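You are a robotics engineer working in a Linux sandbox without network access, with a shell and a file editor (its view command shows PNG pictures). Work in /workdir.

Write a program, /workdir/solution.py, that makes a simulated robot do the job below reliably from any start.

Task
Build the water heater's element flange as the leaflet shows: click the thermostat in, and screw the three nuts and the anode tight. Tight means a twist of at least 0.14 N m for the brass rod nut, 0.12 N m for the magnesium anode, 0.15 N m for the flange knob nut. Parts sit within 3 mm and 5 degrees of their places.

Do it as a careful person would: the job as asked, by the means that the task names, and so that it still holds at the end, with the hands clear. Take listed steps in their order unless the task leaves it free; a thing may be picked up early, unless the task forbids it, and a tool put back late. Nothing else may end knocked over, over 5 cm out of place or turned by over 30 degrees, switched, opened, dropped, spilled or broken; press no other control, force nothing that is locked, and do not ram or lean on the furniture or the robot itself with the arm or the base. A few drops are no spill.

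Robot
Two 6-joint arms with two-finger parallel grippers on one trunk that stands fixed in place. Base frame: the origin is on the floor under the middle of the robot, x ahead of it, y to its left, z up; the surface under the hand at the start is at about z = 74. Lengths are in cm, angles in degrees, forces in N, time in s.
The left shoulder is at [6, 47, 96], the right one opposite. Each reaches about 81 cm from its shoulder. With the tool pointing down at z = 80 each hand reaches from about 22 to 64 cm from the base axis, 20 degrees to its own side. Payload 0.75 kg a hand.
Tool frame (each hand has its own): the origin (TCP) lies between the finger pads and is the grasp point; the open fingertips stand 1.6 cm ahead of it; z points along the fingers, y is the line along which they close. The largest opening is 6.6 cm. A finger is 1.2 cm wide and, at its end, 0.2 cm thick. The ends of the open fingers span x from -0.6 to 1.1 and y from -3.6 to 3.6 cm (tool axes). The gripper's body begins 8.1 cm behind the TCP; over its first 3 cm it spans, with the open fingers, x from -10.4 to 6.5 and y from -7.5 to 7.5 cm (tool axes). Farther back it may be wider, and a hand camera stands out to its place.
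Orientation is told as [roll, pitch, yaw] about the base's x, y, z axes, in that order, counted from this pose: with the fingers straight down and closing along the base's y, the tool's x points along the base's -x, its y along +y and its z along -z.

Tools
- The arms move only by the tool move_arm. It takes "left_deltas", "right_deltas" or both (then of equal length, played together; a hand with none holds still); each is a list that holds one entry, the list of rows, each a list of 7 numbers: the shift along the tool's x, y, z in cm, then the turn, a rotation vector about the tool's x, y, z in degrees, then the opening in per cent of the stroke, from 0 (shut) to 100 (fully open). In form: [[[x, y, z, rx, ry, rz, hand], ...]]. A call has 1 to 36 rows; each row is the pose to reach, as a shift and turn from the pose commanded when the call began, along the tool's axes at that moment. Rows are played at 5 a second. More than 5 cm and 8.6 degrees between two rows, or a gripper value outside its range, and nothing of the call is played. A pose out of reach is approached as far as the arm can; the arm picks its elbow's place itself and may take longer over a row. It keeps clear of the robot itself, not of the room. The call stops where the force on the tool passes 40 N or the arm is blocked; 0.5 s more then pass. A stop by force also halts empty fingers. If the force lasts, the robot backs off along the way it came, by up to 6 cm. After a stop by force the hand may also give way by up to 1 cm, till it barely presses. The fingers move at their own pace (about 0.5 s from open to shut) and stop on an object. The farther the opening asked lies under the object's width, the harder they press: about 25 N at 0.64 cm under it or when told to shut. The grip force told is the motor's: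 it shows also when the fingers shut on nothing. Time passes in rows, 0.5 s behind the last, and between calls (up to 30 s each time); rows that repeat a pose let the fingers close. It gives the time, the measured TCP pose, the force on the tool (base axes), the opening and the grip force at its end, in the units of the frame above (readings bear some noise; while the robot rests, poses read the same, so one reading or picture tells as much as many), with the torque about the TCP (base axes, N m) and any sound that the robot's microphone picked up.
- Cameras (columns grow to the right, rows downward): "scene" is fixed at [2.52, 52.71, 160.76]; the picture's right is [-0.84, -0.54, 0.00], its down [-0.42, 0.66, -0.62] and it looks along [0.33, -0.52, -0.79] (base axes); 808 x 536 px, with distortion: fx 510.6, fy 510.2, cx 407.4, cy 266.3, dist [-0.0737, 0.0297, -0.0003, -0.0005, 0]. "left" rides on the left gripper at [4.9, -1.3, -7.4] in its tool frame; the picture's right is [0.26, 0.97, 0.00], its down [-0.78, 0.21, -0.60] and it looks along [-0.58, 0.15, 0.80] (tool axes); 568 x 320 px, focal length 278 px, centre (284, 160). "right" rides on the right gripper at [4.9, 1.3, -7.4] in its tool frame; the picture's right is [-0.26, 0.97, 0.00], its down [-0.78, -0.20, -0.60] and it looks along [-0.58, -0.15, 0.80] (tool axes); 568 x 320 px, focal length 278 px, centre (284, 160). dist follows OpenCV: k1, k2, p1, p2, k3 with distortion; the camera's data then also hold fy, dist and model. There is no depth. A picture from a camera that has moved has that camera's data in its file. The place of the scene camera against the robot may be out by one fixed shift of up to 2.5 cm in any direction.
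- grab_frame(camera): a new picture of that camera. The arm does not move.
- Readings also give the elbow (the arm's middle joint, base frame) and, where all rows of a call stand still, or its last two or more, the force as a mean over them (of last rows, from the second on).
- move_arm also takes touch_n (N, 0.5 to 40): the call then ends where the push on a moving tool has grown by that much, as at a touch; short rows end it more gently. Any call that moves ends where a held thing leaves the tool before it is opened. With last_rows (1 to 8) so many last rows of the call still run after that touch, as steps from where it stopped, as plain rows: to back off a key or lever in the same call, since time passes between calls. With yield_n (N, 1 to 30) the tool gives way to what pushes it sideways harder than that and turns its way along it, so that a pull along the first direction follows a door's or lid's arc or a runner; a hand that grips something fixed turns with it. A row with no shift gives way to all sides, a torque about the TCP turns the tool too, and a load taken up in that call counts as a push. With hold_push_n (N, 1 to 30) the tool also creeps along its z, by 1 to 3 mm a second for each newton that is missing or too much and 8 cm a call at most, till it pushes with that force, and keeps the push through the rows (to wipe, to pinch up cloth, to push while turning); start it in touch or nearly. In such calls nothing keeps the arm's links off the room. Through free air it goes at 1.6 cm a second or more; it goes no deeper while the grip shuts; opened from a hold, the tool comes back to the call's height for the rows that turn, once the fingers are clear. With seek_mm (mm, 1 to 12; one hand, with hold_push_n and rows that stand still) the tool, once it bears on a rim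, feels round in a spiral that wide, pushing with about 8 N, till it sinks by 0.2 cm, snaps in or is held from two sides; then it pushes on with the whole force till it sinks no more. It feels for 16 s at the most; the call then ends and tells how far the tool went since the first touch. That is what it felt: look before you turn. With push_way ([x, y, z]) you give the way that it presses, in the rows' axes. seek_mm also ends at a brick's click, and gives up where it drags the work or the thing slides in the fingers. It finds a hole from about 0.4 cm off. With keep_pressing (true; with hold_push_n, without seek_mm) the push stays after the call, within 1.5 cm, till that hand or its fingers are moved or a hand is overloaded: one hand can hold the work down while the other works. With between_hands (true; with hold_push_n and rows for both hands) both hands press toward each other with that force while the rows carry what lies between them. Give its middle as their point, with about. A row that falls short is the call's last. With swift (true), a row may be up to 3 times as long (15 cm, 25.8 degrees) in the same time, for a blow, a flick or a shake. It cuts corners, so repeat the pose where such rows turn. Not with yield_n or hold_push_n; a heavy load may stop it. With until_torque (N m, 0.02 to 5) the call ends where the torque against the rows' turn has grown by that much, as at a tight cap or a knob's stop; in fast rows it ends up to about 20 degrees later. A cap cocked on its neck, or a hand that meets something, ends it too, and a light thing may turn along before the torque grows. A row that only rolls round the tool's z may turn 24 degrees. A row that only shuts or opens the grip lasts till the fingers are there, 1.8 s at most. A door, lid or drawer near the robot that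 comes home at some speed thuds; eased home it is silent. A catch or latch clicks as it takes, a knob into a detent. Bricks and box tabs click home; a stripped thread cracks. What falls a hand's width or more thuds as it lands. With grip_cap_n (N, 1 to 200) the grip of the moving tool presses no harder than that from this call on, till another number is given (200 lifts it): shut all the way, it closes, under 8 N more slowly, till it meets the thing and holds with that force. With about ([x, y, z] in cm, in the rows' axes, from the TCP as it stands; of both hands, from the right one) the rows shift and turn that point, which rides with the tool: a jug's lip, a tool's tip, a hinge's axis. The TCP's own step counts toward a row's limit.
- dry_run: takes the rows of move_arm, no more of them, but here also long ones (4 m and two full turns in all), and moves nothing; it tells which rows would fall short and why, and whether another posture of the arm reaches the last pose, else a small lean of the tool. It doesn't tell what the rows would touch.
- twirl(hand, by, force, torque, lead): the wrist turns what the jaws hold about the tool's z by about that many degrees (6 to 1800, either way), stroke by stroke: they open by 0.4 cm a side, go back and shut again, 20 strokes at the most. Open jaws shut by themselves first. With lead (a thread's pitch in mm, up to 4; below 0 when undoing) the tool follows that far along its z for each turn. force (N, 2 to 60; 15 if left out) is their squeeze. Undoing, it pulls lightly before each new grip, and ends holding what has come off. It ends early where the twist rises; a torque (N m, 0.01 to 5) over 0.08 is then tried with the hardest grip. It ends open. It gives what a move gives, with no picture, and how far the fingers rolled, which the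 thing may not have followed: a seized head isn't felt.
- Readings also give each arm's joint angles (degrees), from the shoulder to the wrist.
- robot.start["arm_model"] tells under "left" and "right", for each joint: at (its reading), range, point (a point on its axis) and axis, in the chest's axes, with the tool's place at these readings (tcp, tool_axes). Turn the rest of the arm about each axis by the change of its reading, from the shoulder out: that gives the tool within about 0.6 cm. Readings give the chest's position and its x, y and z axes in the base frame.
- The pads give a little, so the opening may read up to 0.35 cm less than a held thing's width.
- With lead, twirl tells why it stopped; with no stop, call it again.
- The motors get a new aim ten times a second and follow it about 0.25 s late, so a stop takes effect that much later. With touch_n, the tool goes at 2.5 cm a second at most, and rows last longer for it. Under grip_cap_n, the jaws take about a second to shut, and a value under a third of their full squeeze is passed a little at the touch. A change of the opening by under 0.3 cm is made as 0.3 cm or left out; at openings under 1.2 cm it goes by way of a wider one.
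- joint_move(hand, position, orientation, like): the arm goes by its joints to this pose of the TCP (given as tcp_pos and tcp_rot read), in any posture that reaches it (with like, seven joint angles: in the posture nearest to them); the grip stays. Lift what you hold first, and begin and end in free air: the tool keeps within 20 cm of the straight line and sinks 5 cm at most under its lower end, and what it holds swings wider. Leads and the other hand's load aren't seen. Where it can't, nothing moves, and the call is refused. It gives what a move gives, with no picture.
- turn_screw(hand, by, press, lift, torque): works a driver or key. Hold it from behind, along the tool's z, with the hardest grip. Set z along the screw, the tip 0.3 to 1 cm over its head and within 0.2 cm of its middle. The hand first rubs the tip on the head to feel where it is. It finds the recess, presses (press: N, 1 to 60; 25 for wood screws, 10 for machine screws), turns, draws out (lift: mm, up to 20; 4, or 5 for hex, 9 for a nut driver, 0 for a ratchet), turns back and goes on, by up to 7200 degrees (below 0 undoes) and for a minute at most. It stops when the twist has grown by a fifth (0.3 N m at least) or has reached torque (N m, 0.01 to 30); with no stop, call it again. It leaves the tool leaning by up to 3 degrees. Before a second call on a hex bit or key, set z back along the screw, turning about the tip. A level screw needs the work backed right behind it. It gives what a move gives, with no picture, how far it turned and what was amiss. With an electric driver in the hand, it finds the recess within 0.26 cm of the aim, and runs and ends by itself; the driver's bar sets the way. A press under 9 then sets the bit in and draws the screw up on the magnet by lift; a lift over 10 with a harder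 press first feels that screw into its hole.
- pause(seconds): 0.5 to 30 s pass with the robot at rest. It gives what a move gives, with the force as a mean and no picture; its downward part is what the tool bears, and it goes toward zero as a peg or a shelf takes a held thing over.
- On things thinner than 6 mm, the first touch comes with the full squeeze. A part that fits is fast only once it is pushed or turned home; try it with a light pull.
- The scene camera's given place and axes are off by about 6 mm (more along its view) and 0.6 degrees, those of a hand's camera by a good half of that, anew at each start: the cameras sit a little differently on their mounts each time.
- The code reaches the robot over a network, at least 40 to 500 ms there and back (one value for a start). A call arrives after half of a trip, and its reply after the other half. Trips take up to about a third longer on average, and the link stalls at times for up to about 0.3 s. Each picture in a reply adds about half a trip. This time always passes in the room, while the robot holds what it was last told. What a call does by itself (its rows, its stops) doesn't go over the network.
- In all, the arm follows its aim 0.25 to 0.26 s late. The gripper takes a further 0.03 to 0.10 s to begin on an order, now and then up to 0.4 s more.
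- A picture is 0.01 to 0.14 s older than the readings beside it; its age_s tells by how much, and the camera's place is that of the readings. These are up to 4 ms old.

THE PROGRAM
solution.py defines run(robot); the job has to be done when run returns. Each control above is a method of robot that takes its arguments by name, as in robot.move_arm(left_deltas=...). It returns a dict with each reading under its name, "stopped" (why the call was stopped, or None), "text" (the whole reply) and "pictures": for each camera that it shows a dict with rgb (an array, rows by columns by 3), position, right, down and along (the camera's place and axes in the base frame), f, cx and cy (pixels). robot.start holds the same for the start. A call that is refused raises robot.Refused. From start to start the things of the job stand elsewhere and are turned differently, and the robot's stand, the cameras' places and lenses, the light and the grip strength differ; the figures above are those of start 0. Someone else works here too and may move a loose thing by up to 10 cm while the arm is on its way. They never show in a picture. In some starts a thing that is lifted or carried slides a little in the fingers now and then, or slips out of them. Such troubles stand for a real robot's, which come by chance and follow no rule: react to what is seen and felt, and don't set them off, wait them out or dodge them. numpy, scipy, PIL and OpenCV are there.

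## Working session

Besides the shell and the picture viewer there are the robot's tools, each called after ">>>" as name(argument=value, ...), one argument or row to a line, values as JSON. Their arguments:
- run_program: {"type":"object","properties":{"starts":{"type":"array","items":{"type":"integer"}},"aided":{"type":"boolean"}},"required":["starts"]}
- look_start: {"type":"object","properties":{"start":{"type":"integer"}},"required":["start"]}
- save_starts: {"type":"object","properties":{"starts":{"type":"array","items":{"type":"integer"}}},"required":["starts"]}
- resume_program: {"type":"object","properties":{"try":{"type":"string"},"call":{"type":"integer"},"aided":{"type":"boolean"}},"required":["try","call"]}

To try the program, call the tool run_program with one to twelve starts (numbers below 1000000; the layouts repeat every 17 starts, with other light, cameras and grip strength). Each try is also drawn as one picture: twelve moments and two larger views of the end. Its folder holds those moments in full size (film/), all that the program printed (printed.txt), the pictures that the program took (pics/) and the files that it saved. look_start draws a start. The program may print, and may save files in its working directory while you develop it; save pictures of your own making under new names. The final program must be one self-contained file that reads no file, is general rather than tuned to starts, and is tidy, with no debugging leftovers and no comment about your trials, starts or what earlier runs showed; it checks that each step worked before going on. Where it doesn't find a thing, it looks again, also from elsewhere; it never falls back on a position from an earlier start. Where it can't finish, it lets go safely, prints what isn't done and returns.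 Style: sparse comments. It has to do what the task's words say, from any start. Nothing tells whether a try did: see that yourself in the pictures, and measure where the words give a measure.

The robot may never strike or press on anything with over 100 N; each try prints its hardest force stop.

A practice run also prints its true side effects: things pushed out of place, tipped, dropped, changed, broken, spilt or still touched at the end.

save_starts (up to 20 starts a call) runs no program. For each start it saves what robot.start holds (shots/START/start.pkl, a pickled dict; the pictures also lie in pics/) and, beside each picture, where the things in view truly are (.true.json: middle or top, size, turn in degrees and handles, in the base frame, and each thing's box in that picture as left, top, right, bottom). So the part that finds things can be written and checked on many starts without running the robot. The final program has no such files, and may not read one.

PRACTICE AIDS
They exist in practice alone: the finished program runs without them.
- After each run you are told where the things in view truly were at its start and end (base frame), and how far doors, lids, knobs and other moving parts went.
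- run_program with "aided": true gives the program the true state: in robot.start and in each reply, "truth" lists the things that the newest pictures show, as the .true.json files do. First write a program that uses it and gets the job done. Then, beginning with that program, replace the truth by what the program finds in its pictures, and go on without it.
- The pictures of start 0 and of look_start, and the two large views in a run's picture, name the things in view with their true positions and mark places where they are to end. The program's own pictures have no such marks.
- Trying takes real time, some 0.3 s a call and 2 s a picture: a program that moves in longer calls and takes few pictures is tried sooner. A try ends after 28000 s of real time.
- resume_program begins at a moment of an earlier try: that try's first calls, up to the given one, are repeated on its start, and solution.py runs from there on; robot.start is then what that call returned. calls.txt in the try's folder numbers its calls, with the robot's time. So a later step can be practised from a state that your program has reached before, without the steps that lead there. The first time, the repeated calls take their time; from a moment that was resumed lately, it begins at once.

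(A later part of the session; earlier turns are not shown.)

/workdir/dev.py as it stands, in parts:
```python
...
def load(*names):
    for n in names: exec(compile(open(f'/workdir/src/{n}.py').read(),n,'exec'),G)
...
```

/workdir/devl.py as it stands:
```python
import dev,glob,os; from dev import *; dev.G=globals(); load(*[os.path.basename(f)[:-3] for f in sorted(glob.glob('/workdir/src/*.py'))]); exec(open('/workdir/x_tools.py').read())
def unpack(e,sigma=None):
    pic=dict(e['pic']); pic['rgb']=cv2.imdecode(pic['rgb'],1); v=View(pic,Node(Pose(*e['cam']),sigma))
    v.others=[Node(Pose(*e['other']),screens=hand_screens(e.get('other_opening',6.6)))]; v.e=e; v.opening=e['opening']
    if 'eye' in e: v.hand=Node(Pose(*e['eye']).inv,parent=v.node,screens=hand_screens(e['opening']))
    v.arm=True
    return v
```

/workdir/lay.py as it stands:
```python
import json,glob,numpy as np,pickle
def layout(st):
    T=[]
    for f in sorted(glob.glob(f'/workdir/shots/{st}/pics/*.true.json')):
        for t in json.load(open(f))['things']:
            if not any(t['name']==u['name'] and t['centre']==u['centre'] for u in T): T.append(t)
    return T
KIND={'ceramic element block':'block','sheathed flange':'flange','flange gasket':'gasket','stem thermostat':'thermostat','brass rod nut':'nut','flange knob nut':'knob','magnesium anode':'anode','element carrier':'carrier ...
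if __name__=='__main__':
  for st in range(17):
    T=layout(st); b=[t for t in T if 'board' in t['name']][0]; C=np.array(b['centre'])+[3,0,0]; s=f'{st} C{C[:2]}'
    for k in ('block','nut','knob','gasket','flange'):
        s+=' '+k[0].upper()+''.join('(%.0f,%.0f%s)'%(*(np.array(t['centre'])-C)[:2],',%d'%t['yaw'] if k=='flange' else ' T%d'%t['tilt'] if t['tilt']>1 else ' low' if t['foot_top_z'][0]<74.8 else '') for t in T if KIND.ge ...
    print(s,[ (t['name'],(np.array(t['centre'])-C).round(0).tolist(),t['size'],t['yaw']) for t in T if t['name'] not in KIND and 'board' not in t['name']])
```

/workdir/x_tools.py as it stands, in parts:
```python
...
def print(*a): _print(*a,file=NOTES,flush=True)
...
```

```bash
cd /workdir && cat src/60_steps.py
```

```text
# ---------------------------------------------------------------- handling parts

FLANGE_WEIGHT, FLANGE_BALANCE = 6.5, vec(0, 0.35, 3)


def at_height(pose, z):
    return pose.shifted((z - pose.p[2]) * UP)


def track(cell, part, views):
    """Follows the held part, which may have slid in the fingers; gives the share of its edges found."""
    start, tool, ends = part.pose, part.parent.tool, []
    sway = 3 if part.kind in ("flange", "anode", "gasket") else 0.3
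    twists = [start @ Pose().turned(yaw * UP, np.r_[ROD, 0]) for yaw in (-12, -6, 6, 12) if part.kind == "flange"]
    slides = [start.turned(tool.R[:, 1] * angle, tool(PAD)).shifted(tool.R @ [x, 0, z])
              for angle in (0, 10, -10) for x, z in ((0, 0), (0.6, 0), (-0.6, 0), (0, 0.6), (0, -0.6))]
    for k, pose in enumerate([start] + twists + slides):
        slid = k > len(twists)
        part.put(pose, part.parent)
        hits, share = cell.fit(part, views, [0.2, 0.2, 0.25] + ([5, 5, 2.5] if slid else [sway, sway, 2.5]))
        ends.append((share - 0.08 * slid, part.pose))
        if k == len(twists) and max(end[0] for end in ends) > 0.6:
            break
    share, pose = max(ends, key=lambda end: end[0])
    part.put(pose, part.parent)
    return share


def pick(cell, plan):
    arm, part, grip = plan.arm, plan.part, plan.grip
    note("plan", part.kind, round(plan.score, 2), plan.arm.side, plan.grip.heading, plan.grip.tilt, plan.goal.yaw + plan.grip.heading, plan.goal.p)
    cell.mishaps.append(part.middle)
    cell.travel(arm, arm.solve(backed(part.pose @ grip.pose)), grip=grip.opening)
    noted = part.pose
    share = locate(cell, part, [cell.look(arm)], [noted], 0.8)
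    note("pre", share, part)
    if share < 0.35:
        part.put(noted)
        raise Trouble(f"the {part.kind} is not where it was")
    pose = part.pose @ grip.pose
    arm.glide(pose.shifted(0.9 * UP), pace=1.2)
    arm.come_down(pose)
    arm.squeeze(0)
    note("shut", arm.opening, pose.step_to(arm.tool))
    if not grip.holds(arm):
        arm.squeeze(grip.opening)
        raise Trouble(f"the grip missed the {part.kind}")
    for holder in cell.with_riders(part)[1:]:
        seat(holder, holder.pose)
    part.put(part.pose.shifted(pose.R[:, 1] * (pose.R[:, 1] @ (arm.tool.p - pose.p))), arm)
    arm.held, arm.load, cell.plan = part, FLANGE_WEIGHT * (part.kind == "flange"), plan
    arm.glide(arm.tool.shifted(plan.start.rise * UP), pace=0.8, free=False)
    if arm.load:
        axis, pivot = arm.tool.R[:, 1], arm.tool(PAD)
        hang = part.pose(FLANGE_BALANCE) - pivot
        part.put(part.pose.turned(axis * np.degrees(np.arctan2(np.cross(UP, hang) @ axis, -hang[2])), pivot), arm)
    note("held", track(cell, part, [cell.look(arm)]), part)
    cell.mishaps.pop()


def let_go(arm):
    arm.held.put(arm.held.pose)
    arm.held.distance = np.inf
    arm.held, arm.load = None, 0.0


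def release(plan):
    arm = plan.arm
    let_go(arm)
    arm.relax()
    arm.squeeze(plan.grip.opening)
    arm.glide(backed(arm.tool), pace=0.8, free=False)


def set_down(cell, plan, goal):
    arm, part = plan.arm, plan.part
    cell.travel(arm, arm.solve(goal.shifted(plan.start.rise * UP) @ plan.grip.pose))
    note("carried", track(cell, part, [cell.look(arm)]), part)
    arm.glide(goal.shifted(0.9 * UP) @ part.local.inv, pace=1.2)
    arm.come_down(goal.shifted(-0.15 * UP) @ part.local.inv)
    release(plan)
    part.put(goal)


def fetch(cell, kind, goal, entry):
    """Takes a part in a grip that serves at its goal, setting it down on the way if none does."""
    for stopovers in range(4):
        part = inspect(cell, kind, goal)
        note("seen", part.trust, part, part.pose.p)
        start, end = Access(cell, part, part.pose), Access(cell, part, goal, entry + 3.2 - goal.p[2])
        plan = Plan(start, end, 0.1)
        if plan.score < 0.4 and stopovers < 2 and kind != "anode":
            move = stopover(cell, start, end, plan.score + 0.15 * bool(plan.arm))
            if move:
                pick(cell, move)
                set_down(cell, move, move.goal)
                continue
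        if not plan.arm:
            cell.mishaps.append(part.middle)
            break
        pick(cell, plan)
        return plan
    raise Trouble(f"no grip for the {kind}")


def watch(cell, plan, above, mark, distance):
    """Brings the part over its place and the other hand's camera to see it from the side."""
    arm, part, watcher = plan.arm, plan.part, cell.other(plan.arm)
    poses = above.shifted(2.5 * UP), plan.goal, plan.goal.toward(above, 0.5)
    path = [arm.solve(pose @ plan.grip.pose) for pose in poses]
    cell.make_way(arm, path)
    cell.travel(arm, path[0])
    heading = bearing(arm.tool.R[:, 2]) + watcher.sign * 90
    cell.travel(watcher, cell.find_view(watcher, part, above, above(mark), heading, 25, distance, path), grip=FULL_OPENING)


def recheck(cell, plan, tag="check"):
    share = track(cell, plan.part, [cell.look(arm) for arm in cell.arms])
    note(tag, share, plan.part, plan.goal.step_to(plan.part.pose))
    if share < 0.3 or not plan.grip.holds(plan.arm):
        raise Trouble(f"the {plan.part.kind} does not sit right in the fingers")


def line_up(cell, plan, above, tolerance=0.1, sway=1.0):
    """Brings the held part to a pose, as both cameras see it."""
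    arm, part = plan.arm, plan.part
    mouth = np.r_[ROD, 0] * bool(arm.load)
    recheck(cell, plan, "over")
    for attempt in range(4):
        # The flange swings about the line between the pads, which no turn of the hand can mend.
        swing = arm.tool.R[:, 1] * (above.step_to(part.pose)[3:] @ arm.tool.R[:, 1]) * bool(arm.load)
        arm.settle(above.turned(swing, above(mouth)) @ part.local.inv, 0.7 * tolerance, part.local(mouth), sway)
        recheck(cell, plan, "align")
        miss, skew = (part.pose(mouth) - above(mouth))[:2], above.step_to(part.pose)[3:] - swing
        if np.linalg.norm(miss) < tolerance * (1 + attempt / 2) and np.abs(skew).max() < 1.5:
            break


def let_down(plan, z, aside=(0, 0, 0)):
    """Sinks the held part to a height by a pure shift; gives how far above it the part stays."""
    way = (z - plan.part.pose.p[2]) * UP + aside
    plan.arm.slide(*np.linspace(0 * way, way, int(abs(way[2]) / 0.35) + 2)[1:])
    return plan.part.pose.p[2] - z


def withstands_pull(arm):
    before = arm.tool
    arm.glide(before.shifted(1.3 * UP), pace=0.5, free=False)
    note("pull", before.step_to(arm.tool), state(arm))
    return arm.tool.p[2] - before.p[2] < 0.55


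def thread_on(cell, plan, entry, mark=(0, 0, 0.8), distance=15, depth=0.3, sway=1.0):
    """Lowers the part onto the rod, stud or hole that it meets at the height entry."""
    arm, part, above = plan.arm, plan.part, at_height(plan.goal, entry + 0.7)
    watch(cell, plan, above, mark, distance)
    for aside in ((0, 0), (0, 0), (0.13, 0), (-0.07, 0.12), (-0.07, -0.12), (0, 0)):
        line_up(cell, plan, above.shifted([*aside, 0]), sway=sway)
        let_down(plan, entry - 0.7)
        note("plain", plan.goal.step_to(part.pose), state(arm))
        if part.kind != "block":
            arm.bear_down(3)
        recheck(cell, plan)
        sunk = part.pose.p[2] < entry - depth and np.linalg.norm((part.pose.p - plan.goal.p)[:2]) < 0.5
        if part.kind in THREADS and (part.kind == "anode" or not sunk):
            sunk = withstands_pull(arm)
        if sunk:
            return
        arm.glide(above.shifted(UP) @ part.local.inv, pace=0.6, free=False)
    raise Trouble(f"the {part.kind} does not go on")


def lower(plan, z, yaw=0.0):
    """Runs the held part along its guide to a height; gives how far above it the part stays."""
    arm, part = plan.arm, plan.part
    goal = plan.goal.turned(yaw * UP, np.r_[ROD, 0])
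    heights = np.linspace(part.pose.p[2], z, int(abs(part.pose.p[2] - z) / 0.7) + 2)[1:]
    arm.play([arm.solve(at_height(goal, h) @ part.local.inv) for h in heights], pace=1, free=False)
    note("lower", z, yaw, plan.goal.step_to(part.pose), state(arm))
    return part.pose.p[2] - z


def seat(part, pose):
    part.put(pose)
    part.seated = True


def in_place(cell, part, goal, arms):
    """Whether the cameras show the part at its goal; the part is left where they show it."""
    part.put(goal)
    hits, share = cell.fit(part, [cell.look(arm) for arm in arms], [0.15, 0.15, 0.3, 1, 1, 2])
    note("placed", (hits, share), part, goal.step_to(part.pose))
    return hits > 10 and share > 0.45 and np.linalg.norm(part.pose.p - goal.p) < 0.4 and part.pose.lean < 4


def confirm(cell, plan, goal):
    if not in_place(cell, plan.part, goal, cell.arms):
        raise Trouble(f"the {plan.part.kind} is not in its place")


def click_thermostat(cell, plan):
    arm = plan.arm
    arm.heard = ""
    thread_on(cell, plan, SOCKET_TOP, depth=0.15)
    for force in (10, 15, 20, 25, 30):
        if "snap" not in arm.heard:
            arm.bear_down(force)
            note("click", force, plan.goal.step_to(plan.part.pose), arm.heard, state(arm))
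    if "snap" not in arm.heard:
        raise Trouble("the thermostat did not click")
    release(plan)
    seat(plan.part, plan.goal)


def stack_block(cell, plan):
    thread_on(cell, plan, ROD_TOP)
    if lower(plan, plan.goal.p[2] - 0.3) > 0.5:
        plan.arm.bear_down(4)
    release(plan)
    confirm(cell, plan, plan.goal)
    seat(plan.part, plan.goal)


def fit_flange(cell, plan):
    arm, part, axis = plan.arm, plan.part, np.r_[ROD, 0]
    watch(cell, plan, at_height(plan.goal, 19.5), (0, 0, -2), 28)
    line_up(cell, plan, at_height(plan.goal, 18.8), 0.15)
    plumb = (axis - part.pose(axis + 13.6 * UP)) * [1, 1, 0]
    let_down(plan, 16.0)
    let_down(plan, 14.4, plumb)
    # It has to pass the top block, the thermostat's stem, the studs and their shoulders in turn.
    for z in (14.2, 11.7, 6.3, 4.1, 3.0):
        recheck(cell, plan, "stage")
        for k, yaw in enumerate((0, 2.5, -2.5, 0, 5, -5, 0)):
            if lower(plan, z, yaw) < 0.75:
                break
            if k % 3 == 2:
                lower(plan, part.pose.p[2] + 1.5)
                recheck(cell, plan, "again")
        else:
            raise Trouble("the flange does not go down")
    release(plan)
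    confirm(cell, plan, plan.goal)
    seat(part, Pose([*part.pose.p[:2], SHOULDER_TOP], rot_z(part.pose.yaw)))
    part.datum = True


def fit_gasket(cell, plan):
    arm, part, wide = plan.arm, plan.part, plan.goal.shifted([-0.34, -0.2, 0])
    watch(cell, plan, at_height(wide, 20), (0, 0, -5), 28)
    line_up(cell, plan, at_height(wide, 20), 0.25)
    arm.glide(at_height(wide, 7) @ part.local.inv, pace=1.2, free=False)
    line_up(cell, plan, at_height(plan.goal, 5.4), 0.1, 0.2)
    let_down(plan, 4.2)
    recheck(cell, plan)
    release(plan)
    in_place(cell, part, at_height(plan.goal, GASKET_SEAT), cell.arms)
    seat(part, at_height(plan.goal, GASKET_SEAT))


# ---------------------------------------------------------------- turning parts on their threads

# For each kind: the heights where it meets its thread, is caught by it and is home, the pitch, and the force to rub it with.
THREADS = {"nut": (ROD_TOP, 17.3, 16.65, 0.1, 3.2), "knob": (STUD_TOP, 4.7, 3.85, 0.125, 3.0), "anode": (5.8, 5.55, 4.8, 0.125, 2.5)}
TIGHT = 0.22


class Strokes:
    """The arm and grips with the longest free swing round a part on its thread."""

    def __init__(self, cell, part):
        self.cell, self.part, self.bias, best = cell, part, np.zeros(3), 0
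        self.caught, self.home, self.pitch, self.force = THREADS[part.kind][1:]
        for arm, family in itertools.product(cell.arms, grips(part.kind)):
            run = []
            for grip in family if family[0].tilt < 60 else []:
                poses = [Pose([*part.pose.p[:2], z]) @ grip.pose for z in (self.home, self.caught)]
                room = roominess(cell, arm, part, poses, grip.opening)
                run = run + [(grip, room)] if room > 0.35 else []
                score = min(len(run), 8) * np.mean([room for _, room in run[-8:]] or [0]) - 8 * grip.cost
                if len(run) > 2 and score > best:
                    best, self.arm, self.grip, self.swing = score, arm, grip, 10 * (len(run[-8:]) - 1)
        if not best:
            raise Trouble(f"no room to turn the {part.kind}")

    def pose(self, turned):
        return Pose(self.part.pose.p, rot_z(-turned)) @ self.grip.pose

    def path(self, start, end, step=7.5):
        angles = np.linspace(start, end, int(np.ceil(abs(end - start) / step)) + 1)
        return [self.arm.solve(self.pose(a).shifted(self.bias)) for a in angles]

    def begin(self):
        arm, pose = self.arm, self.pose(self.swing / 2)
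        self.cell.make_way(arm, self.path(0, self.swing, 20))
        self.cell.travel(arm, arm.solve(backed(pose)), grip=self.grip.opening)
        arm.glide(pose.shifted(0.6 * UP), pace=1.2)
        arm.glide(pose, pace=0.4)

    def turns_left(self):
        """Looks how high the part stands and what the hand is off by."""
        cell, arm, part, ends = self.cell, self.arm, self.part, []
        self.bias += 0.7 * (self.pose(self.swing / 2).p - arm.tool.p)
        cell.loosen(0.1)
        view, axis = cell.look(arm), part.pose.p[:2]
        for z in np.linspace(self.home, self.caught, 4):
            part.put(Pose([*axis, z]))
            ends.append((cell.fit(part, [view], [0.1, 0.1, 0.3, 0.3, 0.3, 0.1])[1], *part.pose.p))
        share, *seen = max(ends)
        part.put(Pose(seen)); cell.fit(part, [view], [0.01]*6, (2,))
        note("turns", share, part, part.pose.p, view.score[:2], self.bias, cell.errors[36:])
        part.put(Pose([*axis, np.clip(seen[2], self.home, self.caught)]))
        if share < 0.3:
            raise Trouble(f"the {part.kind} does not show on its thread")
        return (part.pose.p[2] - self.home) / self.pitch

    def rub(self, turns):
        """Spins the loose part by drawing each finger along it in turn."""
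        arm = self.arm
        self.part.put(at_height(self.part.pose, max(self.home, self.part.pose.p[2] - turns * self.pitch / 2)))
        pose = self.pose(self.swing / 2).shifted(self.bias)
        ahead = unit(pose.R[:, 2] * [1, 1, 0])
        left = np.cross(UP, ahead)
        loop = [(-1, -1), (0, -1), (1, -1), (1, 0), (1, 1), (0, 1), (-1, 1), (-1, 0)]
        path = [arm.strained(arm.solve(pose.shifted((1.2 * a + 0.35) * ahead + 0.25 * b * left)), self.force * b * left)
                for a, b in loop]
        arm.play(path * round(3.5 * turns) + [arm.solve(pose)], pace=1.5, grip=self.grip.width + 0.5, free=False)

    def twist(self):
        """One stroke with the hardest grip; tells whether the twist rose to that of a tight part."""
        arm, tight = self.arm, False
        arm.play(self.path(self.swing / 2, 0), grip=self.grip.opening, free=False)
        arm.squeeze(0)
        if not self.grip.holds(arm):
            raise Trouble(f"the grip missed the {self.part.kind}")
        try:
            arm.play(self.path(0, self.swing, 4), pace=4, free=False, until_torque=TIGHT)
        except Trouble:
            tight = "torque grew" in arm.reply["stopped"]
        turned = wrap(self.grip.heading - bearing(arm.tool.R[:, 2]))
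        note("twist", turned, self.pose(turned).step_to(arm.tool)[:3], state(arm), arm.reply["stopped"], arm.heard[-30:])
        arm.relax()
        arm.squeeze(self.grip.opening)
        arm.play(self.path(turned, self.swing / 2))
        return tight


def screw_home(cell, part):
    strokes, firm = Strokes(cell, part), 0
    note("strokes", strokes.arm.side, strokes.grip.heading, strokes.swing, strokes.grip.tilt)
    strokes.begin()
    for _ in range(16):
        turns = strokes.turns_left()
        if firm >= 2 and turns < 2.2:
            strokes.arm.glide(backed(strokes.arm.tool), pace=0.8)
            return
        if not firm or turns >= 2.2:
            strokes.rub(min(turns + 0.75, 3))
            if turns > 2.25:
                continue
            strokes.turns_left()
        firm = firm + 1 if strokes.twist() else 0
    raise Trouble(f"the {part.kind} does not get tight")


def start_thread(cell, plan):
    part = plan.part
    entry, caught = THREADS[part.kind][:2]
    options = {"mark": (0, 0, 4), "distance": 20, "sway": 0.4} if part.kind == "anode" else {}
    thread_on(cell, plan, entry, **options)
    release(plan)
    seat(part, Pose([*plan.goal.p[:2], caught]))


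# ---------------------------------------------------------------- the job

def back_off(cell, arm):
    """Frees the empty hand from whatever it is at."""
    if cell.gaps(arm, [arm.q]).min() < 1.5:
        arm.relax()
        arm.squeeze(max(arm.grip, arm.opening + 1))
        arm.glide(backed(arm.tool), pace=0.8, free=False)


def recover(cell, keep):
    """Gets both hands clear after a mishap; a part still held is kept, or put back where it came from."""
    plan = cell.plan
    for arm in cell.arms:
        if arm.held:
            arm.relax()
            if not plan.grip.holds(arm):
                let_go(arm)
                plan.part.put(resting(plan.part, plan.part.middle, rot_z(plan.part.pose.yaw)))
        if arm.held:
            clear = plan.entry + 1.5 if np.linalg.norm((plan.part.pose.p - plan.goal.p)[:2]) < 3 else 3
            arm.glide(arm.tool.shifted(max(0.1, clear - plan.part.pose.p[2]) * UP), pace=0.8, free=False)
            if not keep:
                set_down(cell, plan, plan.start.pose)
        else:
            back_off(cell, arm)


def persist(cell, action, attempts=6):
    for attempt in range(1, attempts + 1):
        try:
            return action()
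        except Trouble as trouble:
            print(f"Attempt {attempt}: {trouble}")
            note("TROUBLE", str(trouble)); snapshot(cell)
            for _ in range(3):
                try:
                    recover(cell, keep=attempt % 2)
                    break
                except Trouble as trouble:
                    print(f"While backing off: {trouble}")
    raise Trouble("too many mishaps")


def install(cell, kind, goal, entry, mount):
    """Fetches a part and mounts it at its goal, where it meets the work at the height entry."""
    def attempt():
        if not any(arm.held for arm in cell.arms):
            fetch(cell, kind, goal, entry).entry = entry
        mount(cell, cell.plan)

    persist(cell, attempt)
    return cell.plan.part


def screw_on(cell, kind, axis):
    entry, caught = THREADS[kind][:2]
    part = install(cell, kind, Pose([*axis, caught]), entry, start_thread)
    persist(cell, lambda: screw_home(cell, part), 3)


def on_flange(cell, point):
    return next(part for part in cell.parts if part.kind == "flange" and part.seated).pose([*point, 0])[:2]


def leaflet(cell):
    """The steps of the job, each with what it is to bring about."""
    blocks = [Pose([*ROD, PEDESTAL_TOP + level * BLOCK_HEIGHT]) for level in range(5)]
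    return [("finding the carrier", lambda: persist(cell, lambda: survey(cell), 2)),
            ("thermostat", lambda: install(cell, "thermostat", Pose([*SOCKET, 1.0]), SOCKET_TOP, click_thermostat)),
            *[(f"block {n}", functools.partial(install, cell, "block", goal, ROD_TOP, stack_block)) for n, goal in enumerate(blocks, 1)],
            ("rod nut", lambda: screw_on(cell, "nut", ROD)),
            ("flange", lambda: install(cell, "flange", Pose([0, 0, SHOULDER_TOP]), 19, fit_flange)),
            ("gasket", lambda: install(cell, "gasket", Pose([*on_flange(cell, (0, 0)), 4.45]), 19.1, fit_gasket)),
            *[(f"knob nut {n}", functools.partial(screw_on, cell, "knob", stud)) for n, stud in enumerate(STUDS, 1)],
            ("anode", lambda: screw_on(cell, "anode", on_flange(cell, BOSS)))]


def run(robot):
    cell = Cell(robot)
    steps = leaflet(cell)
    try:
        while steps:
            steps[0][1]()
            steps.pop(0)
    except Trouble as trouble:
        print(f"Giving up: {trouble}")
    for arm in cell.arms:
        try:
            cell.travel(arm, REST)
        except Trouble as trouble:
            print(f"While withdrawing: {trouble}")
    print("Not done: " + ", ".join(name for name, _ in steps) if steps else "The element flange is built.")
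```

```bash
cd /workdir && cat x_tools.py x_part.py; cat t7.py; cat off.py
```

```text
import pickle,time
np.set_printoptions(precision=2,suppress=True,linewidth=220)
KIND={'ceramic element block':'block','sheathed flange':'flange','flange gasket':'gasket','stem thermostat':'thermostat','brass rod nut':'nut','flange knob nut':'knob','magnesium anode':'anode','element carrier':'carrier'}
class Spy:
    # records truth and pictures
    def __init__(s,robot): s.r=robot; s.start=robot.start; s.Refused=robot.Refused; s.truth=robot.start.get('truth',[]); s.n=0; s.t=0; s.last=None; s.log=[]
    def __getattr__(s,k):
        f=getattr(s.r,k)
        def g(**kw):
            r=f(**kw); s.n+=1; s.last=r; s.t=r.get('t',s.t)
            s.log.append((s.n,k,kw,{a:b for a,b in r.items() if a not in ('pictures',)}))
            if k=='grab_frame': s.pic=r['pictures'][kw['camera']]; s.truth=r.get('truth',[])
            return r
        return g
def all_truth(robot):
    T=[]
    for t in robot.start['truth']+robot.grab_frame(camera='scene')['truth']:
        if not any(t['name']==u['name'] and np.linalg.norm(np.array(t['centre'])-u['centre'])<1 for u in T): T.append(t)
    return T
def truth_parts(cell,T):
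    b=[t for t in T if 'board' in t['name']][0]; C=vec(b['centre'][0]+3,b['centre'][1],74.9); cell.C=C; cell.set_origin(Pose(C))
    for t in T:
        k=KIND.get(t['name'])
        if k and k!='carrier':
            p=Part(k,Pose()); p.put(Pose(vec(*t['centre'])-C-[0,0,p.height/2],rot_z(t['yaw']+90))); cell.parts.append(p)
            if k in ('thermostat','anode'): cell.parts.append(Part('tray' if k=='thermostat' else 'cup',Pose(p.pose.p*[1,1,0])))
def pack(view,robot,**k):
    pic=dict(robot.pic); pic['rgb']=cv2.imencode('.png',pic['rgb'])[1]
    return dict(side=view.arm.side,q=view.q,opening=view.opening,pic=pic,cam=(view.node.pose.p,view.node.pose.R),truth=robot.truth,other=(view.screens[1].pose.p,view.screens[1].pose.R),eye=(view.arm.eye.p,view.arm.eye.R),**k)
RAW=[]
def raw(cell,view,kind,found):
    RAW.append(pack(view,G['robot'],kind=kind,t=G['robot'].t,parts=[(p.kind,p.pose.p,p.pose.R,p.seated) for p in cell.parts],found=[(p.pose.p,p.pose.R,p.trust) for p in found]))
    pickle.dump(RAW,open('raw.pkl','wb'))
    if found: cell.fit(found[0],[view],[0.01]*6,(2,))
    note('inspect',kind,view.arm.side,*[x for p in found for x in (p.trust,p,p.pose.p)])
def snapshot(cell):
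    r=G['robot']; im=r.grab_frame(camera='scene')['pictures']['scene']['rgb']; cv2.imwrite('o%03d_trouble.jpg'%len(SHOTS),im[:,:,::-1]); SHOTS.append('trouble')
def tr(robot,cell,part):
    c=[t for t in robot.truth if KIND.get(t['name'])==part.kind]
    for t in robot.truth:
        if 'carrier' in t['name']: cell.C=vec(*t['centre'][:2],74.9)
    if not c: return 'unseen'
    for t in robot.truth:
        if 'carrier' in t['name']: cell.Cyaw=t['yaw']+90
    O=Pose(cell.C,rot_z(getattr(cell,'Cyaw',0))).inv
    t=min(c,key=lambda t:np.linalg.norm(O(t['centre'])-part.middle))
    return 'err %s yaw %.1f/%s lean %.1f/%s'%(part.middle-O(t['centre']),part.pose.yaw,t['yaw']+90,part.pose.lean,t['tilt'])
SHOTS=[]
def keep(cell,tag):
    for e in refine.found:
        im=cv2.resize(e.view.rgb[:,:,::-1],None,fx=2,fy=2,interpolation=cv2.INTER_CUBIC)
        for u,o,s in zip(e.pixels,e.offset,e.strength):
            q=(u+0.5)*2-0.5; cv2.circle(im,(int(q[0]*16),int(q[1]*16)),14,(0,255,0) if abs(o)<1.1 and s>0.3 else (255,0,255),-1,cv2.LINE_AA,4)
        im=np.ascontiguousarray(im[::-1,::-1]); cv2.putText(im,tag,(260,24),0,0.8,(0,255,255),2); cv2.imwrite('o%03d_%s.jpg'%(len(SHOTS),tag),im); SHOTS.append(tag)
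def state(arm): return '%s F%s M%s'%(arm.opening,arm.reply[arm.side+'_ft_force'],arm.reply[arm.side+'_moment'])

import io,base64,traceback
def checkpoint(robot,name,*objs):
    class P(pickle.Pickler):
        def persistent_id(s,o):
            if o is robot: return 'robot'
            if isinstance(o,type) and o.__module__==__name__: return o.__name__
            if isinstance(o,dict) and 'pictures' in o and 'text' in o: return 'reply'
    for o in objs:
        if hasattr(o,'plan'): o.plan=None
    with open('ck_%s.pkl'%name,'wb') as f: P(f).dump((robot.n,objs))
    print('CHECKPOINT',name,'call',robot.n)
def restore(robot):
    class U(pickle.Unpickler):
        def persistent_load(s,k): return robot if k=='robot' else robot.start if k=='reply' else globals()[k]
    robot.n,objs=U(io.BytesIO(base64.b64decode(STATE))).load()
    G.update(robot=robot,cell=objs[0])
    for p in objs[0].parts:
        f=Part(p.kind,Pose()); p.solids,p.screens,p.bulk,p.height,p.radius,p.skin=f.solids,f.screens,f.bulk,f.height,f.radius,f.skin
    return objs
real_run=run
_print=print
def print(*a): _print(*a,file=NOTES,flush=True)
NOTES=open('notes.txt','w') if __name__!='devl' else None
def run(robot):
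    robot=Spy(robot)
    try: main(robot)
    except Exception: print(traceback.format_exc()[-1500:]); _print('CRASH')
    _print('sim',robot.t,'calls',robot.n)
    pickle.dump(robot.log,open('log.pkl','wb'))
def said(arm): return ' | '.join(l for l in arm.reply['text'].split('\n') if l.strip() and 'joints allow' not in l and not l.startswith(('left_','right_','chest','t:')))[:400]
def kind(cell,k): return [p for p in cell.parts if p.kind==k]

def truth_of(robot,cell,part):
    c=[t for t in robot.truth if KIND.get(t['name'])==part.kind]
    if not c: return 'unseen'
    t=min(c,key=lambda t:np.linalg.norm(vec(*t['centre'])-cell.C-part.middle))
    return 'T %s yaw %s tilt %s'%(vec(*t['centre'])-cell.C-[0,0,part.height/2],t['yaw'],t['tilt'])

G={}
def note(tag,*a):
    robot,cell=G['robot'],G['cell']; out=[]
    for v in a:
        if isinstance(v,Part):
            out.append(tr(robot,cell,v)); keep(cell,tag)
        elif isinstance(v,tuple): out.append('(%s)'%' '.join('%.2f'%x for x in v))
        elif isinstance(v,float): out.append('%.2f'%v)
        else: out.append(str(v))
    print('%4d #%d/%d %s'%(robot.t,robot.n,len(SHOTS),tag),*out)

SIG=[[45.9, 28.6], [61.0, 3.4], [55.0, 35.7], [40.2, 6.9], [60.4, 15.9], [35.4, 44.7], [39.1, 31.6], [59.5, 24.1], [36.6, 4.3], [51.8, 36.8], [49.8, 22.2], [31.0, 24.5], [32.6, 35.5], [38.4, 39.8], [29.8, 5.2], [39.7, 0.1], [40.8, 14.4]]
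def layout_no(cell):
    p=(kind(cell,'nut')[0].middle+cell.C)[:2]; return int(np.linalg.norm(np.array(SIG)-p,axis=1).argmin())

SIG=[[45.9, 28.6], [61.0, 3.4], [55.0, 35.7], [40.2, 6.9], [60.4, 15.9], [35.4, 44.7], [39.1, 31.6], [59.5, 24.1], [36.6, 4.3], [51.8, 36.8], [49.8, 22.2], [31.0, 24.5], [32.6, 35.5], [38.4, 39.8], [29.8, 5.2], [39.7, 0.1], [40.8, 14.4]]
def begin(robot):
    cell=Cell(robot); G.update(robot=robot,cell=cell); T=all_truth(robot); cell.C=vec(48,0,74.9); n=-1
    for t in T:
        if 'board' in t['name']: cell.C=vec(t['centre'][0]+3,t['centre'][1],74.9)
        if 'brass' in t['name']: n=int(np.linalg.norm(np.array(SIG)-t['centre'][:2],axis=1).argmin())
    print('layout',n); return cell,n
def perform(cell,names):
    steps=dict(leaflet(cell))
    for name in names or list(steps):
        print('=====',name,G['robot'].t); steps[name]()
        if name.startswith('finding'): print(' '.join('%s%d(%.0f,%.0f)'%(p.kind[0],100*p.trust,*p.middle[:2]) for p in cell.loose()))
        checkpoint(G['robot'],name.replace(' ','_'),cell)
    for arm in cell.arms: cell.travel(arm,REST)


def main(robot):
    cell,n=begin(robot); F='finding the carrier'
    todo={6:['knob nut 2','knob nut 1'],8:['knob nut 2'],14:['knob nut 1','knob nut 2'],11:['rod nut'],4:['thermostat','block 1'],9:['flange','gasket'],3:['flange','gasket','knob nut 1'],12:['flange','knob nut 2','anode'],16:['block 1','block 2','block 3','block 4']}[n]
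    if n in (6,8,14): THREADS['knob']=(5.4,4.7,3.6,0.125,3.0)
    if n==16:
        perform(cell,[F]); b=max(cell.loose('block'),key=lambda p:-p.middle[0])
        cell.mishaps=[p.middle for p in cell.loose('block') if p is not b]; perform(cell,todo[:2]); return
    perform(cell,[F]+todo)
from off import *
import sys
for st in map(int,sys.argv[1:]):
    cell=cell_of(st); T=lay.layout(st)
    for p in cell.parts:
        p.seated=p.kind in('carrier','cup','tray')
    for t in T:
        if t['tilt']>60:
            p=min(cell.loose(),key=lambda p:np.linalg.norm(p.middle-(vec(*t['centre'])-cell.C)))
            out=0 if p.middle[0]>0 else 180
            p.put(resting(p,p.middle,rot_z(out)@rot_y(90))); lying=p
    jobs={4:[('thermostat',Pose([*SOCKET,1.0]),1.5)],9:[('flange',Pose([0,0,3.5]),19)]}.get(st) or [(lying.kind,Pose([*(ROD if lying.kind=='nut' else STUDS[1]),THREADS[lying.kind][1]]),THREADS[lying.kind][0])]
    for kind,goal,entry in jobs:
        part=cell.loose(kind)[0] if st in (4,9) else lying
        if kind=='knob':
            for p in cell.loose():
                if p.kind=='flange': seat(p,Pose([0,0,3.5]))
                elif p.kind in('block','nut','gasket','thermostat'): cell.parts.remove(p)
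        for k in range(3):
            t0=time.time(); start,end=Access(cell,part,part.pose),Access(cell,part,goal,entry+3.2-goal.p[2]); plan=Plan(start,end,0.1)
            print(st,kind,part.pose.p,'direct',round(plan.score,2),plan.arm and (plan.arm.side,plan.grip.heading,plan.grip.tilt),'%.0fs'%(time.time()-t0))
            if plan.score>=0.4: break
            move=stopover(cell,start,end,plan.score+0.15*bool(plan.arm))
            print('   move',move and (round(move.score,2),move.arm.side,move.grip.heading,move.grip.tilt,move.goal.p,move.goal.R[:,2],round(move.goal.yaw)),'%.0fs'%(time.time()-t0))
            if not move: break
            part.put(move.goal)
from devl import *
import lay,sys,time
class Fake:
    class Refused(Exception): pass
    def __init__(s,st): s.start=pickle.load(open(f'/workdir/shots/{st}/start.pkl','rb')); s.t=0; s.truth=[]
def cell_of(st):
    r=Fake(st); cell=Cell(r); truth_parts(cell,lay.layout(st))
    for a in cell.arms: a.aim=a.q=REST
    return cell
def why(cell,arm,part,tool,opening):
    q=arm.solve(tool); hand=hand_balls(opening,arm.sign); balls=cell.arm_balls(arm,q,hand); out=[]
    for name,g in [('room',bulk_gap(cell.room,balls))]+[(p.kind,p.gap(balls)) for p in cell.parts if p is not part]:
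        if g.min()<1.2: k=g.argmin(); out.append((name,round(g.min(),2),hand[k,:3].round(1).tolist() if k<len(hand) else 'arm'))
    return q.round(0),round(arm.slack(q)),out
```

```bash
cd /workdir && cat lay.py; ls shots; python - <<'E'
import json,glob
for st in range(17):
    fs=glob.glob(f'shots/{st}/pics/*scene*.true.json')
    T=json.load(open(fs[0]))
    T=T if isinstance(T,list) else T.get('things',T)
    b=[t for t in T if 'board' in t['name']][0]
    print(st,[ (t['name'],[round(t['centre'][0]-b['centre'][0]-3,1),round(t['centre'][1]-b['centre'][1],1),t['centre'][2]],t.get('size'),t.get('yaw'),t.get('tilt')) for t in T if 'leaf' in t['name'] or 'stand' in t['name']])
print(set(t['name'] for t in T))
E
```

```text
import json,glob,numpy as np,pickle
def layout(st):
    T=[]
    for f in sorted(glob.glob(f'/workdir/shots/{st}/pics/*.true.json')):
        for t in json.load(open(f))['things']:
            if not any(t['name']==u['name'] and t['centre']==u['centre'] for u in T): T.append(t)
    return T
KIND={'ceramic element block':'block','sheathed flange':'flange','flange gasket':'gasket','stem thermostat':'thermostat','brass rod nut':'nut','flange knob nut':'knob','magnesium anode':'anode','element carrier':'carrier'}
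if __name__=='__main__':
  for st in range(17):
    T=layout(st); b=[t for t in T if 'board' in t['name']][0]; C=np.array(b['centre'])+[3,0,0]; s=f'{st} C{C[:2]}'
    for k in ('block','nut','knob','gasket','flange'):
        s+=' '+k[0].upper()+''.join('(%.0f,%.0f%s)'%(*(np.array(t['centre'])-C)[:2],',%d'%t['yaw'] if k=='flange' else ' T%d'%t['tilt'] if t['tilt']>1 else ' low' if t['foot_top_z'][0]<74.8 else '') for t in T if KIND.get(t['name'])==k)
    print(s,[ (t['name'],(np.array(t['centre'])-C).round(0).tolist(),t['size'],t['yaw']) for t in T if t['name'] not in KIND and 'board' not in t['name']])
0
1
10
11
12
13
14
15
16
2
3
4
5
6
7
8
9
0 []
1 [('element flange leaflet', [30.2, 6.3, 87.3], [42.0, 19.3, 26.5], -96.0, 0)]
2 [('element flange leaflet', [30.5, 8.5, 87.3], [42.0, 19.3, 26.5], -99.0, 0)]
3 []
4 []
5 []
6 [('element flange leaflet', [27.4, -4.5, 87.3], [42.0, 19.3, 26.5], -92.0, 0)]
7 []
8 [('element flange leaflet', [27.9, 7.0, 87.3], [42.0, 19.3, 26.5], -94.0, 0)]
9 []
10 []
11 []
12 []
13 []
14 [('element flange leaflet', [31.0, 4.9, 87.3], [42.0, 19.3, 26.5], -94.0, 0)]
15 [('element flange leaflet', [30.1, -8.3, 87.3], [42.0, 19.3, 26.5], -96.0, 0)]
16 []
{'flange knob nut', 'flange gasket', 'magnesium anode', 'ceramic element block', 'sheathed flange', 'heater flange work board', 'element carrier', 'brass rod nut', 'stem thermostat'}
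```

```bash
cd /workdir && ls shots/8/pics; cat mont.py
```

```text
000_left.json
000_left.png
000_left.true.json
000_right.json
000_right.png
000_right.true.json
000_scene.json
000_scene.png
000_scene.true.json
import sys,cv2,numpy as np
# mont.py out cols scale flip files...
out,cols,sc,flip=sys.argv[1],int(sys.argv[2]),float(sys.argv[3]),int(sys.argv[4])
ims=[]
for f in sys.argv[5:]:
    im=cv2.imread(f)
    if flip: im=im[::-1,::-1]
    im=cv2.resize(im,None,fx=sc,fy=sc,interpolation=cv2.INTER_CUBIC if sc>1 else cv2.INTER_AREA)
    cv2.putText(im,f.split('/')[-1][:-4],(4,14),0,0.5,(0,255,0),1); ims.append(im)
h=max(i.shape[0] for i in ims); w=max(i.shape[1] for i in ims)
ims=[cv2.copyMakeBorder(i,0,h-i.shape[0],0,w-i.shape[1],0) for i in ims]
while len(ims)%cols: ims.append(ims[0]*0)
cv2.imwrite(out,np.vstack([np.hstack(ims[i:i+cols]) for i in range(0,len(ims),cols)]))
```

```bash
cd /workdir && python mont.py tmp/m.png 2 1 0 shots/8/pics/000_scene.png shots/6/pics/000_scene.png shots/15/pics/000_scene.png shots/1/pics/000_scene.png
```

```text
(no output)
```

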